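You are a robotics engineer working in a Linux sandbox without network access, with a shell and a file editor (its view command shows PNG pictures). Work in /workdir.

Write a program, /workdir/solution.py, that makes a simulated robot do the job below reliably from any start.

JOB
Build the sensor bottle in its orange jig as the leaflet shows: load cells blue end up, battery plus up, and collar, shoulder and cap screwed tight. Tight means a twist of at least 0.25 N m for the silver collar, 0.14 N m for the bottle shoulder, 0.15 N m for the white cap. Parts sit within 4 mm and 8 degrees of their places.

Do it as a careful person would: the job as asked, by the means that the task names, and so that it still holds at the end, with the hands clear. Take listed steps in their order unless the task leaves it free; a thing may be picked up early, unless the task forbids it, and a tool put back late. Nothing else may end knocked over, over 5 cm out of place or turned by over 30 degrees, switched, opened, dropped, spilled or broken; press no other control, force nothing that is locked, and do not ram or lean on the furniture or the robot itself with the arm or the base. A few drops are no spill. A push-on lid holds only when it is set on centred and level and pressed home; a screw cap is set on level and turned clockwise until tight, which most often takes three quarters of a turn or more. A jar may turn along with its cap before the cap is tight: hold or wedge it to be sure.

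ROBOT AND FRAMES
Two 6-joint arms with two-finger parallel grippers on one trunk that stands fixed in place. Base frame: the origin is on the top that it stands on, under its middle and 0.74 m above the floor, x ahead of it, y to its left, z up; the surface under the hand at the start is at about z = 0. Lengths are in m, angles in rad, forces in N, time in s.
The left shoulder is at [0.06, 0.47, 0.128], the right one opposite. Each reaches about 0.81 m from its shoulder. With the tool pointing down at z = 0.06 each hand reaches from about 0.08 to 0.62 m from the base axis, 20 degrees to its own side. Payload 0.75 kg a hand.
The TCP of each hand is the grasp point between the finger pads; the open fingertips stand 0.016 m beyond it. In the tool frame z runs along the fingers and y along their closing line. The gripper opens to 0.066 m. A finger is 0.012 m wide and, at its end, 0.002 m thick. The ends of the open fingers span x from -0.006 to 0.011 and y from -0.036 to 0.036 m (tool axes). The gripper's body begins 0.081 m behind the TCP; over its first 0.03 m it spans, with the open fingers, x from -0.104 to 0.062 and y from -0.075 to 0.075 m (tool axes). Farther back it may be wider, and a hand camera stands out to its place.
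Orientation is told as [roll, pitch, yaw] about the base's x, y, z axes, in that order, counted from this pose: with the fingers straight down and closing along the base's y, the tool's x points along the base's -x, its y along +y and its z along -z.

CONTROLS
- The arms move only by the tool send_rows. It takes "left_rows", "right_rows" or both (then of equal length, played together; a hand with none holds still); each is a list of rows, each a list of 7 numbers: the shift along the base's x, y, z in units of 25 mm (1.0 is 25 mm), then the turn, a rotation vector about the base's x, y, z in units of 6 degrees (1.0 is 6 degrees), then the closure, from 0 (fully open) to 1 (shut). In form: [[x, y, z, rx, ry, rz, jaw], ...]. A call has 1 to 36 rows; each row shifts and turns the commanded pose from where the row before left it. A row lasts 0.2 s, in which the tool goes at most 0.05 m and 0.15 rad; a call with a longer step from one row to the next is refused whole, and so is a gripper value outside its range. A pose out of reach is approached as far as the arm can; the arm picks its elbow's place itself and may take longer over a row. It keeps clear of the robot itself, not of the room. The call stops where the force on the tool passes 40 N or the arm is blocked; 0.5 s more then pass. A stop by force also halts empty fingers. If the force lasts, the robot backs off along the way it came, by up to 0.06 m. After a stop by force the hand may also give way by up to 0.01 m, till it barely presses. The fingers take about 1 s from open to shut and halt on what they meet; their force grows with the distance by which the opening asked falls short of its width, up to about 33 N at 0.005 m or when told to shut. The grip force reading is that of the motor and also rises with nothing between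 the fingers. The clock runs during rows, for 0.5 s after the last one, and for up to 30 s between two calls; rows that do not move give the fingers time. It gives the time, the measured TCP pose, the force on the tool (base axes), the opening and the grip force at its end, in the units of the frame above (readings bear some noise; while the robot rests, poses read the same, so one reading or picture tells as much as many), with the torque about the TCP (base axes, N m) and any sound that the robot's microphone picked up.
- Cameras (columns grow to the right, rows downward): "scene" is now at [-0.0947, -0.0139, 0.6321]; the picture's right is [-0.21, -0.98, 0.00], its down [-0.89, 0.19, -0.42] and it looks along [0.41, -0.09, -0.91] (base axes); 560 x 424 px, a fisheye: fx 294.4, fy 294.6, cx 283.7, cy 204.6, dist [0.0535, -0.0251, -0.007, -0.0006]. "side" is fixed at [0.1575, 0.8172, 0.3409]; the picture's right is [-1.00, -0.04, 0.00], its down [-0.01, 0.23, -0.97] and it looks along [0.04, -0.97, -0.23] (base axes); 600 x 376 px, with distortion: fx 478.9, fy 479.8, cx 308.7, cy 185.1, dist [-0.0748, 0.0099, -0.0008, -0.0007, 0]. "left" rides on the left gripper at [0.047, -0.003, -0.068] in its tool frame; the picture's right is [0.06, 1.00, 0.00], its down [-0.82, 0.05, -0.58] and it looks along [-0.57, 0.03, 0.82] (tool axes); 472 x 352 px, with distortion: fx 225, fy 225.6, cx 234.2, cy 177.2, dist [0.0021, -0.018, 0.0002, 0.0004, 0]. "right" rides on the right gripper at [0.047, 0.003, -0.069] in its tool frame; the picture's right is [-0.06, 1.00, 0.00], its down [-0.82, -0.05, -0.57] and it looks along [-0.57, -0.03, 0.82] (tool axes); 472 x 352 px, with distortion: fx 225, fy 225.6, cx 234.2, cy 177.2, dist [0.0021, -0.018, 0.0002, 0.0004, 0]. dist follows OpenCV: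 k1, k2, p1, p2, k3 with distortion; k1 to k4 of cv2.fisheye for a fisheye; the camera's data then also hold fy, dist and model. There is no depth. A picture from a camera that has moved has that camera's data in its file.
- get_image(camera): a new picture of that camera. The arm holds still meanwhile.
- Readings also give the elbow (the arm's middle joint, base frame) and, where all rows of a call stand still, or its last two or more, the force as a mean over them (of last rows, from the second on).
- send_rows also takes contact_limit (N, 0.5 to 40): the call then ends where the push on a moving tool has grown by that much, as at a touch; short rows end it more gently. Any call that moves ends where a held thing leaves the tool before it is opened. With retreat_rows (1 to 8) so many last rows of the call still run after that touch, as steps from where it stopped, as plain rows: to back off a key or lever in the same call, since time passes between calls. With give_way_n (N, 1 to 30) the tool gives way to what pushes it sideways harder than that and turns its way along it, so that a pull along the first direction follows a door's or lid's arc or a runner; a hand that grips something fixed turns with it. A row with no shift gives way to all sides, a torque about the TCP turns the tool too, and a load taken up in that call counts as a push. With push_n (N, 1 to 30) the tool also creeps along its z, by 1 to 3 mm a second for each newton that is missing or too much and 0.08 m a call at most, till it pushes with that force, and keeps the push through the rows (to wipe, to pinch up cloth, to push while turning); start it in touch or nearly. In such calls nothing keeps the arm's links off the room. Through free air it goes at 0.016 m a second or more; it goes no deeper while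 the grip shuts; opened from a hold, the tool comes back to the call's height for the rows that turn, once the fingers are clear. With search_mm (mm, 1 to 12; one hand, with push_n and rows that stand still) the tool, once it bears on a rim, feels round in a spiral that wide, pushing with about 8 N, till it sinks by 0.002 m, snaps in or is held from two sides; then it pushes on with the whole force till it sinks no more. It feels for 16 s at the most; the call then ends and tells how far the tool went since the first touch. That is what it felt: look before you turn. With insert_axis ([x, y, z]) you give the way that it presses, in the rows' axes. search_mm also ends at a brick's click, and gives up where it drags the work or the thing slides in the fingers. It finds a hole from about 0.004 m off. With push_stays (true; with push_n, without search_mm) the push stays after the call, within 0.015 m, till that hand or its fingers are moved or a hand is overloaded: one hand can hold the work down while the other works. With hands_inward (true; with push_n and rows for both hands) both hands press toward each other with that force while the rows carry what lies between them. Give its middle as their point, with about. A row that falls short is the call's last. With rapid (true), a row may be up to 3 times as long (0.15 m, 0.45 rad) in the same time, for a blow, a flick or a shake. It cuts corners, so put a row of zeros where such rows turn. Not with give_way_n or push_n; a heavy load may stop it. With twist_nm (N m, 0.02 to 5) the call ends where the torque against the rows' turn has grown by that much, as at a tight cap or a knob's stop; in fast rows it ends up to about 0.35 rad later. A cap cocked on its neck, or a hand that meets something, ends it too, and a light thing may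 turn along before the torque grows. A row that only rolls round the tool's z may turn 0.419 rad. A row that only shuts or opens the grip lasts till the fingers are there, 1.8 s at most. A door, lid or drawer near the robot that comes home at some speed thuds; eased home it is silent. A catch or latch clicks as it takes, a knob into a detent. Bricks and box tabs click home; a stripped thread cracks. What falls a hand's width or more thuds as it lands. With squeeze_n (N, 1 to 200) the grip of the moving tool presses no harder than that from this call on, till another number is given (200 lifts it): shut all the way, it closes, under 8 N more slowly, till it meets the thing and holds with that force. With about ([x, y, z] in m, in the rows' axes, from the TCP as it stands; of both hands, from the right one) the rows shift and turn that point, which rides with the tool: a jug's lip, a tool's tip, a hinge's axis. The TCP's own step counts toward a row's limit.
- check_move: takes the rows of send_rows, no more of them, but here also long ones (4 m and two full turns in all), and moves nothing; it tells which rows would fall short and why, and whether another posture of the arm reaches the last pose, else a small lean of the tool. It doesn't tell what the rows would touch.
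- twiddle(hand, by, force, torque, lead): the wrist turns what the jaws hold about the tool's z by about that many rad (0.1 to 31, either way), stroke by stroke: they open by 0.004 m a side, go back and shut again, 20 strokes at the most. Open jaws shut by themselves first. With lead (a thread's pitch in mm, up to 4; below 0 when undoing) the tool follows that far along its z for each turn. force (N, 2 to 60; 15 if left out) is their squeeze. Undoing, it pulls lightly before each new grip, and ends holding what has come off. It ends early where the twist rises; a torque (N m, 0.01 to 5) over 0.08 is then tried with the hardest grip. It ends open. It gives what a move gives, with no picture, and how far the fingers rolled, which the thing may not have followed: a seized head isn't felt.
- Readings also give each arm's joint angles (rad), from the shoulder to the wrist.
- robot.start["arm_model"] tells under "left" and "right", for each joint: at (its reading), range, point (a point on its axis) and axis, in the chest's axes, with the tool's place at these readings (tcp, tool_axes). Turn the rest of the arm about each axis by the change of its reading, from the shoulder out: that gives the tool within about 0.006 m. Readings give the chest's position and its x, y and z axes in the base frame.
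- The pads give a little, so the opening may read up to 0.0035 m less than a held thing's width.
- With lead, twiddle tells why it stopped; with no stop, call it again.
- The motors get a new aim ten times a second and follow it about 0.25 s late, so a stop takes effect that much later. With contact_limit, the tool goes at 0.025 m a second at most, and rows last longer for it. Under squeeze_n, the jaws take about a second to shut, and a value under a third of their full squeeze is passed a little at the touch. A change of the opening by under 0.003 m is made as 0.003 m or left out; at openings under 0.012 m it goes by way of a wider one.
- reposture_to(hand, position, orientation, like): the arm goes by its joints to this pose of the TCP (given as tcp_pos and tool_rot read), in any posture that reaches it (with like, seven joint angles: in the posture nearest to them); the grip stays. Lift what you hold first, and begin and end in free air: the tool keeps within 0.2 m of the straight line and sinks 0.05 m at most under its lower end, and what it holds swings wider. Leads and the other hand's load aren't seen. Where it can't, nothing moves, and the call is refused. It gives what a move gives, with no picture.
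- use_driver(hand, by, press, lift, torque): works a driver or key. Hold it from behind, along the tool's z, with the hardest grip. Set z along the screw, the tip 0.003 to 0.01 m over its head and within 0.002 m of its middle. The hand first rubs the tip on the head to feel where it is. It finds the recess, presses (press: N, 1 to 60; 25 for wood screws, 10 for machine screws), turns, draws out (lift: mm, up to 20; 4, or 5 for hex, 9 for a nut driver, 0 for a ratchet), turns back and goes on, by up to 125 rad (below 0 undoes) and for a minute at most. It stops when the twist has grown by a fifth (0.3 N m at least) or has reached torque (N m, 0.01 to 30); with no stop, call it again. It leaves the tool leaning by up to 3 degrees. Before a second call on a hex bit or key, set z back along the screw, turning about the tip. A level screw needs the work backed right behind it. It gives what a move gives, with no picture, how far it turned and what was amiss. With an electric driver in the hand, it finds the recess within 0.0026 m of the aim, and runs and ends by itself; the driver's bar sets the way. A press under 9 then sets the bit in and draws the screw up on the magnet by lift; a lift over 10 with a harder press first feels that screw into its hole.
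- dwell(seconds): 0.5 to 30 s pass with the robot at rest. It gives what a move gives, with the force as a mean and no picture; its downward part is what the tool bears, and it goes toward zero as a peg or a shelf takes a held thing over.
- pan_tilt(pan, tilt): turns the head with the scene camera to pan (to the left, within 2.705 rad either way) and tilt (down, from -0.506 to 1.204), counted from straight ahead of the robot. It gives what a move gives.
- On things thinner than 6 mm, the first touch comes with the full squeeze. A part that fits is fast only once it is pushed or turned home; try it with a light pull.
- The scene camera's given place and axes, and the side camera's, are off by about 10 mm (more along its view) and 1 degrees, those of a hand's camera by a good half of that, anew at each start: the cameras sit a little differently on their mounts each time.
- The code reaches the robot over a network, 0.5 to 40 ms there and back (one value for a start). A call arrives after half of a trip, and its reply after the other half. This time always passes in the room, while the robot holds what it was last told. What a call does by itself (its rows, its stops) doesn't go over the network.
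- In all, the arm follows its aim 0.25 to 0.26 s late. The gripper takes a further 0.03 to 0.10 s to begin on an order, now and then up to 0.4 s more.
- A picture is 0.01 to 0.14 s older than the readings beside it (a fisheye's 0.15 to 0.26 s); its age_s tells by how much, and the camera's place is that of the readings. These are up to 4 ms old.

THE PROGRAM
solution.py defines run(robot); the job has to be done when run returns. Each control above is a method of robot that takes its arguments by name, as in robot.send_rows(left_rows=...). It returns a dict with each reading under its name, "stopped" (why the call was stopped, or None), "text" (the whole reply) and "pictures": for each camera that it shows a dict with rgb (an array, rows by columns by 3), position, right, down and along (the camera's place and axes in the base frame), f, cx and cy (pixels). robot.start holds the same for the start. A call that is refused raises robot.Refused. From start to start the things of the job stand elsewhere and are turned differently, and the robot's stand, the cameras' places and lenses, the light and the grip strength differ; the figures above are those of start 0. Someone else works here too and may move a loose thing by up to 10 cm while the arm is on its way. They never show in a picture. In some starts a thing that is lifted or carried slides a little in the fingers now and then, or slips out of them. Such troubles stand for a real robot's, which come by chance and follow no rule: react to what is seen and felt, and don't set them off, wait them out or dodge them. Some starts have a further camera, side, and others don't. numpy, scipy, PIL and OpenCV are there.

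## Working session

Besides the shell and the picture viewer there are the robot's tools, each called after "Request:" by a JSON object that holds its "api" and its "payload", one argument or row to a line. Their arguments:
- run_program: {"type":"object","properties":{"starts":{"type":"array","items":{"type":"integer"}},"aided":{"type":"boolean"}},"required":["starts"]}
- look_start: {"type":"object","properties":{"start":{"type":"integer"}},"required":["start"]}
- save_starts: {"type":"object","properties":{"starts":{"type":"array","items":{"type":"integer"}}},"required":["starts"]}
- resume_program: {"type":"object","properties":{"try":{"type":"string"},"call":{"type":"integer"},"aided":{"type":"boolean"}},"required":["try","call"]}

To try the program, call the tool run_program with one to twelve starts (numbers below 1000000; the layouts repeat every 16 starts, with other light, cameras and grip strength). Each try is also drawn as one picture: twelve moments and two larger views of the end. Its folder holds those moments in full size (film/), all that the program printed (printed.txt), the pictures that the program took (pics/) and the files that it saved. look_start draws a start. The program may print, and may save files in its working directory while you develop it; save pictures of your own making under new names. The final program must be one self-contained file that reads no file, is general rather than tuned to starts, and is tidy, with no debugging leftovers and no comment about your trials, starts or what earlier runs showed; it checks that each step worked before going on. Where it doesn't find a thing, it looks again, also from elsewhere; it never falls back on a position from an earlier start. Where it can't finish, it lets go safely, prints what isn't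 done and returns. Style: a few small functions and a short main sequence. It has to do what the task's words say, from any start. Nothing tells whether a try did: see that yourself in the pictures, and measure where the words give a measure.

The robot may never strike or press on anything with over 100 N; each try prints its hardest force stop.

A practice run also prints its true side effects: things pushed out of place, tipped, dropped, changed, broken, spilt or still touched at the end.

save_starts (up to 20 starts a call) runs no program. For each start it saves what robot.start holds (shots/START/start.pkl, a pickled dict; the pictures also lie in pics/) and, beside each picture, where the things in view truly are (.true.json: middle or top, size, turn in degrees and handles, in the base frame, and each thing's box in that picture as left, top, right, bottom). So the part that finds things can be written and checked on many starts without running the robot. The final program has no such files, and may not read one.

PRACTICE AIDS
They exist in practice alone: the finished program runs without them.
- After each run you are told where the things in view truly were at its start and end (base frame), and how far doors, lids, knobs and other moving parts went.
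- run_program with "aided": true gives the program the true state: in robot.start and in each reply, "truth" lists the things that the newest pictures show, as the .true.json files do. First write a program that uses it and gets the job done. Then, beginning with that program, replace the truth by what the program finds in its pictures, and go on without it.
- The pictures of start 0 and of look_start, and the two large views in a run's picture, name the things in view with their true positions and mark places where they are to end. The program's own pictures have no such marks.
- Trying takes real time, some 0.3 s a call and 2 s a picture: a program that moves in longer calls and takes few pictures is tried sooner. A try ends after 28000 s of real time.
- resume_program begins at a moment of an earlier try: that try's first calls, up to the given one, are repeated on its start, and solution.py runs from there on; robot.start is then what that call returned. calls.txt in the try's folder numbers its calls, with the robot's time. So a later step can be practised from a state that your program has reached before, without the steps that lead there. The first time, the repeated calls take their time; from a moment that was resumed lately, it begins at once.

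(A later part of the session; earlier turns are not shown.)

View /tmp/m.png

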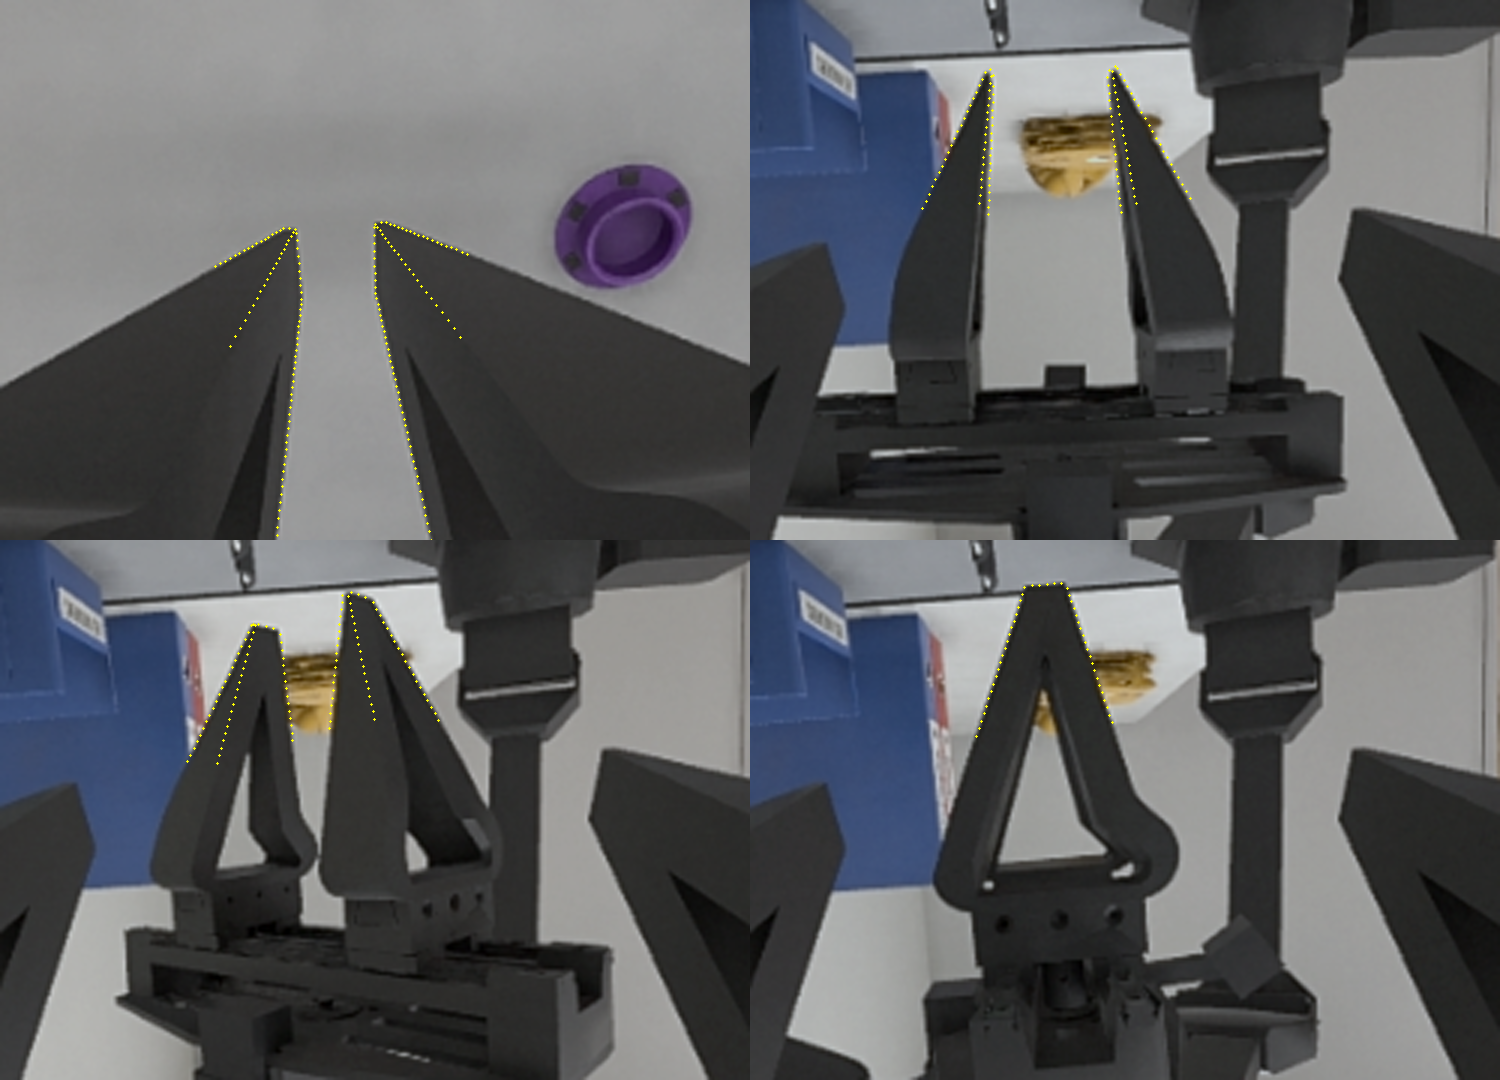

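```bash
cd /workdir; ls; ls dev runs; cat dev/a_base.py dev/c_shapes.py dev/d_calib.py
```

```text
dev
pics
runs
shots
solution.py
start0
dev:
a_base.py
b_vis.py
c_shapes.py
crop.py
d_calib.py
fit_finger.py
fit_finger2.py
fit_jig.py
fit_parts.py
fit_rest.py
fit_round.py
kin_an.py
lib0.py
mont.py
tools.py

runs:
002_start1
003_start0
004_start0
005_start0
006_start0
"""Builds the sensor bottle in its jig with two arms.

Every part has a small 3D model.  The models are fitted to the edges in the hand cameras'
pictures, which tells where a part and its place truly are; the arms are then corrected
until the two line up.  Lengths are in metres, poses are 4 x 4 matrices.
"""
import cv2
import numpy as np
from scipy.spatial.transform import Rotation

MM = 0.001
DEG = np.pi / 180
X, Y, Z = np.eye(3)
TOOL_DOWN = np.diag([-1.0, 1.0, -1.0])


# ---------------------------------------------------------------- poses

def pose(shift=(0, 0, 0), turn=(0, 0, 0)):
    """A pose from a shift and a rotation vector or matrix."""
    T = np.eye(4)
    T[:3, :3] = turn if np.ndim(turn) == 2 else cv2.Rodrigues(np.array(turn, float))[0]
    T[:3, 3] = shift
    return T


def inv(T):
    return pose(-T[:3, :3].T @ T[:3, 3], T[:3, :3].T)


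def apply(T, points):
    return np.asarray(points) @ T[:3, :3].T + T[:3, 3]


def rotvec(R):
    return Rotation.from_matrix(R[:3, :3]).as_rotvec()


def gap(A, B):
    """The shift and the turn that take pose A to pose B."""
    return np.r_[B[:3, 3] - A[:3, 3], rotvec(B[:3, :3] @ A[:3, :3].T)]


def moved(T, step):
    """Pose T after a shift and a turn about its own origin."""
    return pose(T[:3, 3] + step[:3], pose(turn=step[3:])[:3, :3] @ T[:3, :3])


def norm(v):
    return np.linalg.norm(v, axis=-1)


def unit(v):
    return v / (norm(v)[..., None] + 1e-12)


def tool_pose(reading, side):
    R = Rotation.from_euler("xyz", reading[side + "_tool_rot"]).as_matrix()
    return pose(reading[side + "_tcp_pos"], R @ TOOL_DOWN)


class Chain:
    """The kinematics of one arm."""

    def __init__(self, start, side):
        model = start["arm_model"][side]
        self.used = [i for i, axis in enumerate(model["axis"]) if any(axis)]
        chest = np.array(start["chest position"])
        self.zero = np.array(model["at"])[self.used]
        self.range = np.array(model["range"])[self.used]
        self.points = np.array(model["point"])[self.used] + chest
        self.axes = unit(np.array(model["axis"])[self.used])
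        R = Rotation.from_matrix(np.array(model["tool_axes"]).T).as_matrix()
        self.tool = pose(model["tcp"] + chest, R)
        self.shoulder = self.points[1]

    def forward(self, q):
        """The tool's pose and its Jacobian at these joint angles."""
        T, axes, points = np.eye(4), [], []
        for axis, point, angle in zip(self.axes, self.points, q - self.zero):
            axes.append(T[:3, :3] @ axis)
            points.append(apply(T, point))
            link = pose(turn=axis * angle)
            link[:3, 3] = point - link[:3, :3] @ point
            T = T @ link
        T = T @ self.tool
        return T, np.c_[np.cross(axes, T[:3, 3] - points), axes].T

    def inverse(self, goal, q):
        """Joint angles near q for this pose, or None."""
        for _ in range(40):
            T, J = self.forward(q)
            error = gap(T, goal)
            if norm(error) < 1e-5:
                return q
            step = np.linalg.solve(J.T @ J + 1e-5 * np.eye(6), J.T @ error)
            q = q + step * min(1.0, 0.4 / np.abs(step).max())
        return None


# ---------------------------------------------------------------- shapes (in millimetres)

def lathe(profile, stuff, at=(0, 0), steps=48):
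    """Faces of a turned shape.  The profile's (radius, height) points run up its outside."""
    angles = np.linspace(0, 2 * np.pi, steps + 1)
    rings = [np.c_[at[0] + r * np.cos(angles), at[1] + r * np.sin(angles), np.full(steps + 1, z)]
             for r, z in profile]
    stuff = [stuff] * len(profile) if isinstance(stuff, str) else stuff
    return [([a[i], a[i + 1], b[i + 1], b[i]], m)
            for a, b, m in zip(rings, rings[1:], stuff) for i in range(steps)]


def loft(lower, upper, stuff):
    """Faces of the solid between two convex outlines, both anticlockwise from above."""
    n = len(lower)
    walls = [[lower[i], lower[(i + 1) % n], upper[(i + 1) % n], upper[i]] for i in range(n)]
    return [(face, stuff) for face in walls + [lower[::-1], upper]]


def rectangle(x, y, z, length, width):
    return [(x + a * length / 2, y + b * width / 2, z) for a, b in ((-1, -1), (1, -1), (1, 1), (-1, 1))]


def block(x, y, length, width, bottom, top, stuff):
    return loft(rectangle(x, y, bottom, length, width), rectangle(x, y, top, length, width), stuff)


def placed(faces, T):
    return [(apply(T, face), stuff) for face, stuff in faces]


# ---------------------------------------------------------------- where a hand truly is

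class Calibration:
    """Learns one arm's errors from the camera poses that pictures of fixed things give.

    The errors: joint zeros (6), joint gains (6), sag under gravity (6), the arm's footing (6)
    and the camera's mount (6).
    """

    SPREAD = np.r_[[0.04] * 6, [0.008] * 6, [0.03] * 6, 0.015, 0.015, 0.003, 0.003, 0.003, 0.02,
                   [0.001] * 3, [0.008] * 3]

    def __init__(self, chain, mount):
        self.chain, self.told_mount = chain, mount
        self.errors, self.cov, self.sightings = np.zeros(30), np.diag(self.SPREAD ** 2), []

    @property
    def mount(self):
        return moved(self.told_mount, self.errors[24:])

    def tool(self, q, slopes=False):
        """The tool's true pose; with slopes, the camera's and how it depends on the errors."""
        zeros, gains, sags, footing, _ = self.errors.reshape(5, 6)
        T, J = self.chain.forward(q)
        lever = J[2] - 0.1 * np.cross(J[3:].T, T[:3, 2])[:, 2] - [0, 0.4, 0.25, 0, 0, 0]
        swing = q - [1.0, 0.3, 1.2, 0, 1.5, 0]
        base = moved(pose(self.chain.shoulder), footing) @ pose(-self.chain.shoulder)
        T, J = self.chain.forward(q + zeros + gains * swing + sags * lever)
        T = base @ T
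        if not slopes:
            return T
        camera = T @ self.mount
        J = np.r_[J[:3] + np.cross(J[3:].T, camera[:3, 3] - T[:3, 3]).T, J[3:]]
        return camera, np.c_[J, J * swing, J * lever, lever_arm(camera[:3, 3] - self.chain.shoulder),
                             both(T[:3, :3])]

    def joints(self, goal, q):
        """The joint readings near q at which the tool truly has this pose, or None."""
        for _ in range(3):
            q = self.chain.inverse(goal @ inv(self.tool(q)) @ self.chain.forward(q)[0], q)
            if q is None:
                return None
        return q

    def doubt(self, q):
        """The camera's pose and its covariance."""
        camera, H = self.tool(q, slopes=True)
        return camera, H @ self.cov @ H.T + wobble(camera)

    def learn(self, q, camera, cov):
        self.sightings = self.sightings[:14] + self.sightings[14:][-25:]
        self.sightings.append((q, camera, np.linalg.inv(cov + wobble(camera))))
        for _ in range(2):
            lhs, rhs = np.diag(self.SPREAD ** -2), -self.errors / self.SPREAD ** 2
            for q, camera, weight in self.sightings:
                expected, H = self.tool(q, slopes=True)
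                miss = gap(expected, camera)
                weight = weight / max(1.0, miss @ weight @ miss / 40) if len(self.sightings) > 4 else weight
                lhs, rhs = lhs + H.T @ weight @ H, rhs + H.T @ weight @ miss
            self.cov = np.linalg.inv(lhs)
            self.errors = self.errors + self.cov @ rhs


def both(R):
    """Turns a shift and a rotation vector together."""
    return np.kron(np.eye(2), R)


def lever_arm(offset):
    """Carries a shift and turn over to a point at this offset."""
    A = np.eye(6)
    A[:3, 3:] = np.cross(np.eye(3), offset).T
    return A


def spread(shift, turn, axes=np.eye(3)):
    """A pose's covariance from its likely errors in mm and degrees along the given axes."""
    sigma = np.r_[np.ones(3) * shift * MM, np.ones(3) * turn * DEG]
    return both(axes) @ np.diag(sigma ** 2) @ both(axes).T


def wobble(camera):
    """What no calibration explains: play in the joints and noise in the readings."""
    A = lever_arm(-0.1 * camera[:3, 2])
    return A @ spread(0.35, 0.12) @ A.T
```

```bash
cd /workdir; cat dev/b_vis.py
```

```text
# ---------------------------------------------------------------- fitting models to pictures

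COLOURS = {
    "table": (130, 130, 130), "orange": (180, 88, 35), "green": (40, 125, 50),
    "hole": (12, 25, 12), "black": (32, 32, 32), "blue": (50, 85, 165),
    "white": (195, 192, 185), "brass": (150, 105, 25), "purple": (68, 32, 95),
    "yellow": (190, 150, 30), "teal": (40, 135, 135), "metal": (135, 135, 135),
    "finger": (32, 32, 32),
}
STUFF = {name: i for i, name in enumerate(COLOURS)}


def tint(rgb):
    """Brightness (as a logarithm) and two hue values that hardly change with the light."""
    rgb = np.asarray(rgb, np.float32)
    r, g, b = rgb[..., 0], rgb[..., 1], rgb[..., 2]
    total = r + g + b + 60
    return np.stack([0.25 * np.log(total), (r - g) / total, (r + g - 2 * b) / total / 1.7], -1)


TINTS = tint(list(COLOURS.values()))


class Mesh:
    """Triangles with a material each, and the edges between them."""

    def __init__(self, faces):
        tris = [(f[0], f[i], f[i + 1], STUFF[m]) for f, m in faces for i in range(1, len(f) - 1)]
        corners = np.array([t[:3] for t in tris], float) * MM
        normals = np.cross(corners[:, 1] - corners[:, 0], corners[:, 2] - corners[:, 0])
        keep = norm(normals) > 1e-12
        self.corners, self.normals = corners[keep], unit(normals[keep] * 1e6)
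        self.stuff = np.array([t[3] for t in tris])[keep]
        sides = {}
        for i, tri in enumerate(np.round(self.corners, 6).tolist()):
            for a, b in ((0, 1), (1, 2), (2, 0)):
                sides.setdefault(tuple(sorted((tuple(tri[a]), tuple(tri[b])))), []).append(i)
        self.edges = np.array(list(sides))
        self.beside = np.array([(f[0], f[-1]) for f in sides.values()])
        a, b = self.beside.T
        self.sharp = ((a == b) | (self.stuff[a] != self.stuff[b])
                      | (np.sum(self.normals[a] * self.normals[b], 1) < 0.8))


class Body:
    """A mesh at a pose in the camera's frame.  With a covariance, the pose is to be fitted."""

    def __init__(self, mesh, T, cov=None):
        self.mesh, self.T, self.prior, self.cov = mesh, T, T, cov
        self.match, self.count = 0.0, 0


class View:
    """One picture and its lens."""

    def __init__(self, picture):
        self.rgb = picture["rgb"].astype(np.float32)
        self.focal = np.array([picture["f"], picture["fy"]])
        self.centre = np.array([picture["cx"], picture["cy"]])
        self.dist = np.array(picture["dist"], float)
        self.fisheye = picture["model"] == "fisheye"
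        axes = np.array([picture["right"], picture["down"], picture["along"]]).T
        self.T = pose(picture["position"], Rotation.from_matrix(axes).as_matrix())
        pixels = self.rgb[::4, ::4].reshape(-1, 3)
        grey = pixels[(np.ptp(pixels, axis=1) < 0.25 * pixels.max(1)) & (pixels.max(1) > 75)]
        if len(grey) > 200:
            self.rgb *= (135 / np.median(grey, axis=0)).astype(np.float32)
        self.tint = tint(self.rgb)

    def project(self, points):
        """Pixels of points given in the camera's frame."""
        xy = points[..., :2] / np.maximum(points[..., 2:], 1e-3)
        r2 = np.sum(xy ** 2, -1, keepdims=True)
        if self.fisheye:
            r = np.sqrt(r2) + 1e-9
            t = np.arctan(r)
            xy = xy * t * (1 + sum(k * t ** (2 * i + 2) for i, k in enumerate(self.dist))) / r
        else:
            k1, k2, p1, p2, k3 = self.dist
            r2 = np.minimum(r2, 2.5)
            p = np.array([p2, p1])
            xy = xy * (1 + k1 * r2 + k2 * r2 ** 2 + k3 * r2 ** 3 + 2 * (xy @ p)[..., None]) + r2 * p
        return xy * self.focal + self.centre

    def ray(self, pixels):
        """Directions (z = 1) of pixels in the camera's frame."""
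        pixels = np.asarray(pixels, float)
        xy = (pixels - self.centre) / self.focal
        for _ in range(25):
            rays = np.concatenate([xy, np.ones_like(xy[..., :1])], -1)
            xy = xy + (pixels - self.project(rays)) / self.focal
        return rays

    def inside(self, pixels, margin=3):
        size = np.array(self.rgb.shape[1::-1])
        return np.all((pixels > margin) & (pixels < size - 1 - margin), -1)


def first_hits(rays, corners):
    """For each ray (z = 1), the index of the nearest triangle that it meets, or -1."""
    a, b, c = corners.transpose(1, 0, 2)
    sides = np.stack([np.cross(b, c), np.cross(c, a), np.cross(a, b)])
    sides /= np.sum(a * sides[0], 1)[:, None] + 1e-30
    flat = corners[..., :2] / np.maximum(corners[..., 2:], 1e-4)
    low, high = flat.min(1), flat.max(1)
    hits = np.full(len(rays), -1)
    for batch in np.array_split(np.argsort(rays[:, 0]), len(rays) // 100 + 1):
        near = np.flatnonzero(np.all((high >= rays[batch, :2].min(0, initial=9))
                                     & (low <= rays[batch, :2].max(0, initial=-9)), 1))
        if len(near):
            weights = sides[:, near] @ rays[batch].T
            nearness = np.where(weights.min(0) >= 0, weights.sum(0), 0)
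            hits[batch] = np.where(nearness.max(0) > 0, near[nearness.argmax(0)], -1)
    return hits


def outline(view, bodies, spacing=2.5):
    """For each body: points and directions of its visible edges, and the materials beside them."""
    corners = [apply(b.T, b.mesh.corners) for b in bodies]
    front = [np.sum(c[:, 0] * (b.mesh.normals @ b.T[:3, :3].T), 1) < 0 for b, c in zip(bodies, corners)]
    offsets = np.cumsum([0] + [len(c) for c in corners])
    shown = np.flatnonzero(np.concatenate(front))
    scene = np.concatenate(corners)[shown]
    stuff = np.concatenate([b.mesh.stuff for b in bodies])
    result = []
    for body, facing, offset in zip(bodies, front, offsets):
        if body.cov is None:
            result.append(None)
            continue
        f = facing[body.mesh.beside]
        chosen = (f[:, 0] != f[:, 1]) | (body.mesh.sharp & f.any(1))
        ends, beside = body.mesh.edges[chosen], body.mesh.beside[chosen] + offset
        pixels = view.project(apply(body.T, ends))
        total = np.r_[0, np.cumsum(np.minimum(norm(pixels[:, 1] - pixels[:, 0]), 400))]
        marks = np.arange(spacing / 2, total[-1], spacing)
        edge = np.searchsorted(total, marks) - 1
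        along = ends[edge, 1] - ends[edge, 0]
        points = ends[edge, 0] + along * ((marks - total[edge]) / np.diff(total)[edge])[:, None]
        seen = apply(body.T, points)
        rays = seen / np.maximum(seen[:, 2:], 1e-3)
        keep = (seen[:, 2] > 0.02) & (norm(rays[:, :2]) < 1.6) & view.inside(view.project(seen))
        points, along, rays, beside = points[keep], unit(along[keep]), rays[keep], beside[edge][keep]
        across = unit(np.cross(rays, along @ body.T[:3, :3].T) * [1, 1, 0]) * 2e-4
        hits = first_hits(np.r_[rays - across, rays + across], scene)
        hits = np.where(hits < 0, -1, shown[hits]).reshape(2, -1).T
        visible = (hits[:, :, None] == beside[:, None, :]).any((1, 2))
        sides = np.where(hits < 0, STUFF["table"], stuff[hits])
        result.append((points[visible], along[visible], sides[visible]))
    return result


def edge_normals(view, T, points, along):
    seen = apply(T, points)
    pixels = view.project(seen)
    tangent = unit(view.project(seen + 1e-4 * along @ T[:3, :3].T) - pixels)
    return seen, pixels, np.c_[-tangent[:, 1], tangent[:, 0]]


def edge_evidence(view, pixels, normals, sides, reach):
    """Along each normal: offsets, the picture's contrast there, and how it suits the materials."""
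    offsets = np.arange(-reach - 0.5, reach + 0.6, 0.5)
    line = pixels[:, None] + offsets[:, None] * normals[:, None]
    tangent = np.c_[normals[:, 1], -normals[:, 0]][:, None]
    grids = [(line + k * tangent).astype(np.float32) for k in (-1, 0, 1)]
    rgb = sum(cv2.remap(view.rgb, g, None, cv2.INTER_CUBIC, borderMode=cv2.BORDER_REPLICATE)
              for g in grids) / 3
    contrast = norm(rgb[:, 2:] - rgb[:, :-2])
    tints = tint(np.maximum(rgb, 0))
    wide = np.pad(tints, ((0, 0), (1, 1), (0, 0)), "edge")
    change = wide[:, 4:] - wide[:, :-4]
    expected = TINTS[sides[:, 1]] - TINTS[sides[:, 0]]
    size = norm(expected)[:, None]
    known = np.sum(change * expected[:, None], 2) / (size + 1e-6)
    suits = np.clip(known / (0.3 * size + 0.01), 0, 1) * np.clip(known / (norm(change) + 1e-6), 0, 1)
    shading = np.abs(change[..., 0])
    blind = 0.5 * np.clip(shading / 0.06, 0, 1) * (shading / (norm(change) + 1e-6)) ** 4
    return offsets[1:-1], contrast, np.where(size > 0.07, suits, blind)


def pose_slopes(view, T, seen, pixels, normals):
    """How far each edge moves along its normal for a shift and turn of the body."""
    shift = np.stack([np.sum((view.project(seen + 1e-5 * e) - pixels) * normals, 1) / 1e-5
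                      for e in np.eye(3)], 1)
    return np.c_[shift, np.cross(seen - T[:3, 3], shift)]


def slide_into_place(view, body, edges, reach):
    """Coarse fit: the shift across the picture at which the edges suit best."""
    points, along, sides = (e[::1 + len(e) // 400] for e in edges)
    seen, pixels, normals = edge_normals(view, body.T, points, along)
    offsets, _, suits = edge_evidence(view, pixels, normals, sides, int(reach * 1.5))
    suits = cv2.blur(cv2.dilate(suits.astype(np.float32), np.ones((1, 3))), (5, 1))
    grid = np.mgrid[-reach:reach + 1, -reach:reach + 1].reshape(2, -1).T
    index = np.clip(np.round((grid @ normals.T - offsets[0]) * 2).astype(int), 0, len(offsets) - 1)
    score = suits[np.arange(len(points)), index].mean(1) * (1 - 0.15 * (norm(grid) / reach) ** 2)
    slopes = pose_slopes(view, body.T, seen, pixels, normals)
    lhs = slopes.T @ slopes / len(points) * 4 + np.linalg.inv(body.cov)
    step = np.linalg.solve(lhs, slopes.T @ (normals @ grid[score.argmax()]) / len(points) * 4)
    body.T = moved(body.T, step)


def nearest_edges(view, pixels, normals, sides, reach):
    """The offset of the best edge near each point, and how far it is to be trusted."""
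    offsets, contrast, suits = edge_evidence(view, pixels, normals, sides, int(reach + 1))
    mid = contrast[:, 1:-1]
    peak = (mid >= contrast[:, :-2]) & (mid > contrast[:, 2:])
    worth = peak * suits[:, 1:-1] * np.clip(mid / 14, 0, 1)
    best = (worth * np.exp(-0.5 * (offsets[1:-1] / (0.7 * reach)) ** 2)).argmax(1)
    rows = np.arange(len(best))
    a, b, c = (contrast[rows, best + k] for k in range(3))
    fine = np.clip(0.25 * (a - c) / (a - 2 * b + c - 1e-6), -0.25, 0.25)
    return offsets[best + 1] + fine, worth[rows, best]


def refine(view, body, edges, reach):
    """One round of the fine fit.  Returns the information that the picture holds on the pose."""
    points, along, sides = edges
    seen, pixels, normals = edge_normals(view, body.T, points, along)
    found, worth = nearest_edges(view, pixels, normals, sides, reach)
    slopes = pose_slopes(view, body.T, seen, pixels, normals)
    stiff, back, step = np.linalg.inv(body.cov), gap(body.T, body.prior), np.zeros(6)
    for width in (1.5 * reach, reach, 0.7 * reach, 0.7 * reach):
        weight = worth * np.clip(1 - ((found - slopes @ step) / width) ** 2, 0, 1) ** 2
        info = slopes.T * weight @ slopes
        step = np.linalg.solve(info + stiff, slopes.T @ (weight * found) + stiff @ back)
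    body.T = moved(body.T, step)
    clear = norm(TINTS[sides[:, 1]] - TINTS[sides[:, 0]]) > 0.07
    clear = clear if clear.sum() > 0.25 * len(clear) else ~clear
    good = (np.abs(found - slopes @ step) < 1.0) & (worth > 0.15)
    body.match, body.count, body.info = good[clear].mean(), int(good.sum()), info


def fit(view, bodies, reach=12):
    """Fits the poses of all bodies that have a covariance; the others only hide things."""
    for stage in ((0,), (5, 4, 3), (2.5, 2, 1.5), (1.5, 1.5))[0 if reach else 1:]:
        for body, edges in zip(bodies, outline(view, bodies)):
            if edges is None or len(edges[0]) < 12:
                continue
            for width in stage:
                refine(view, body, edges, width) if width else slide_into_place(view, body, edges, reach)
```

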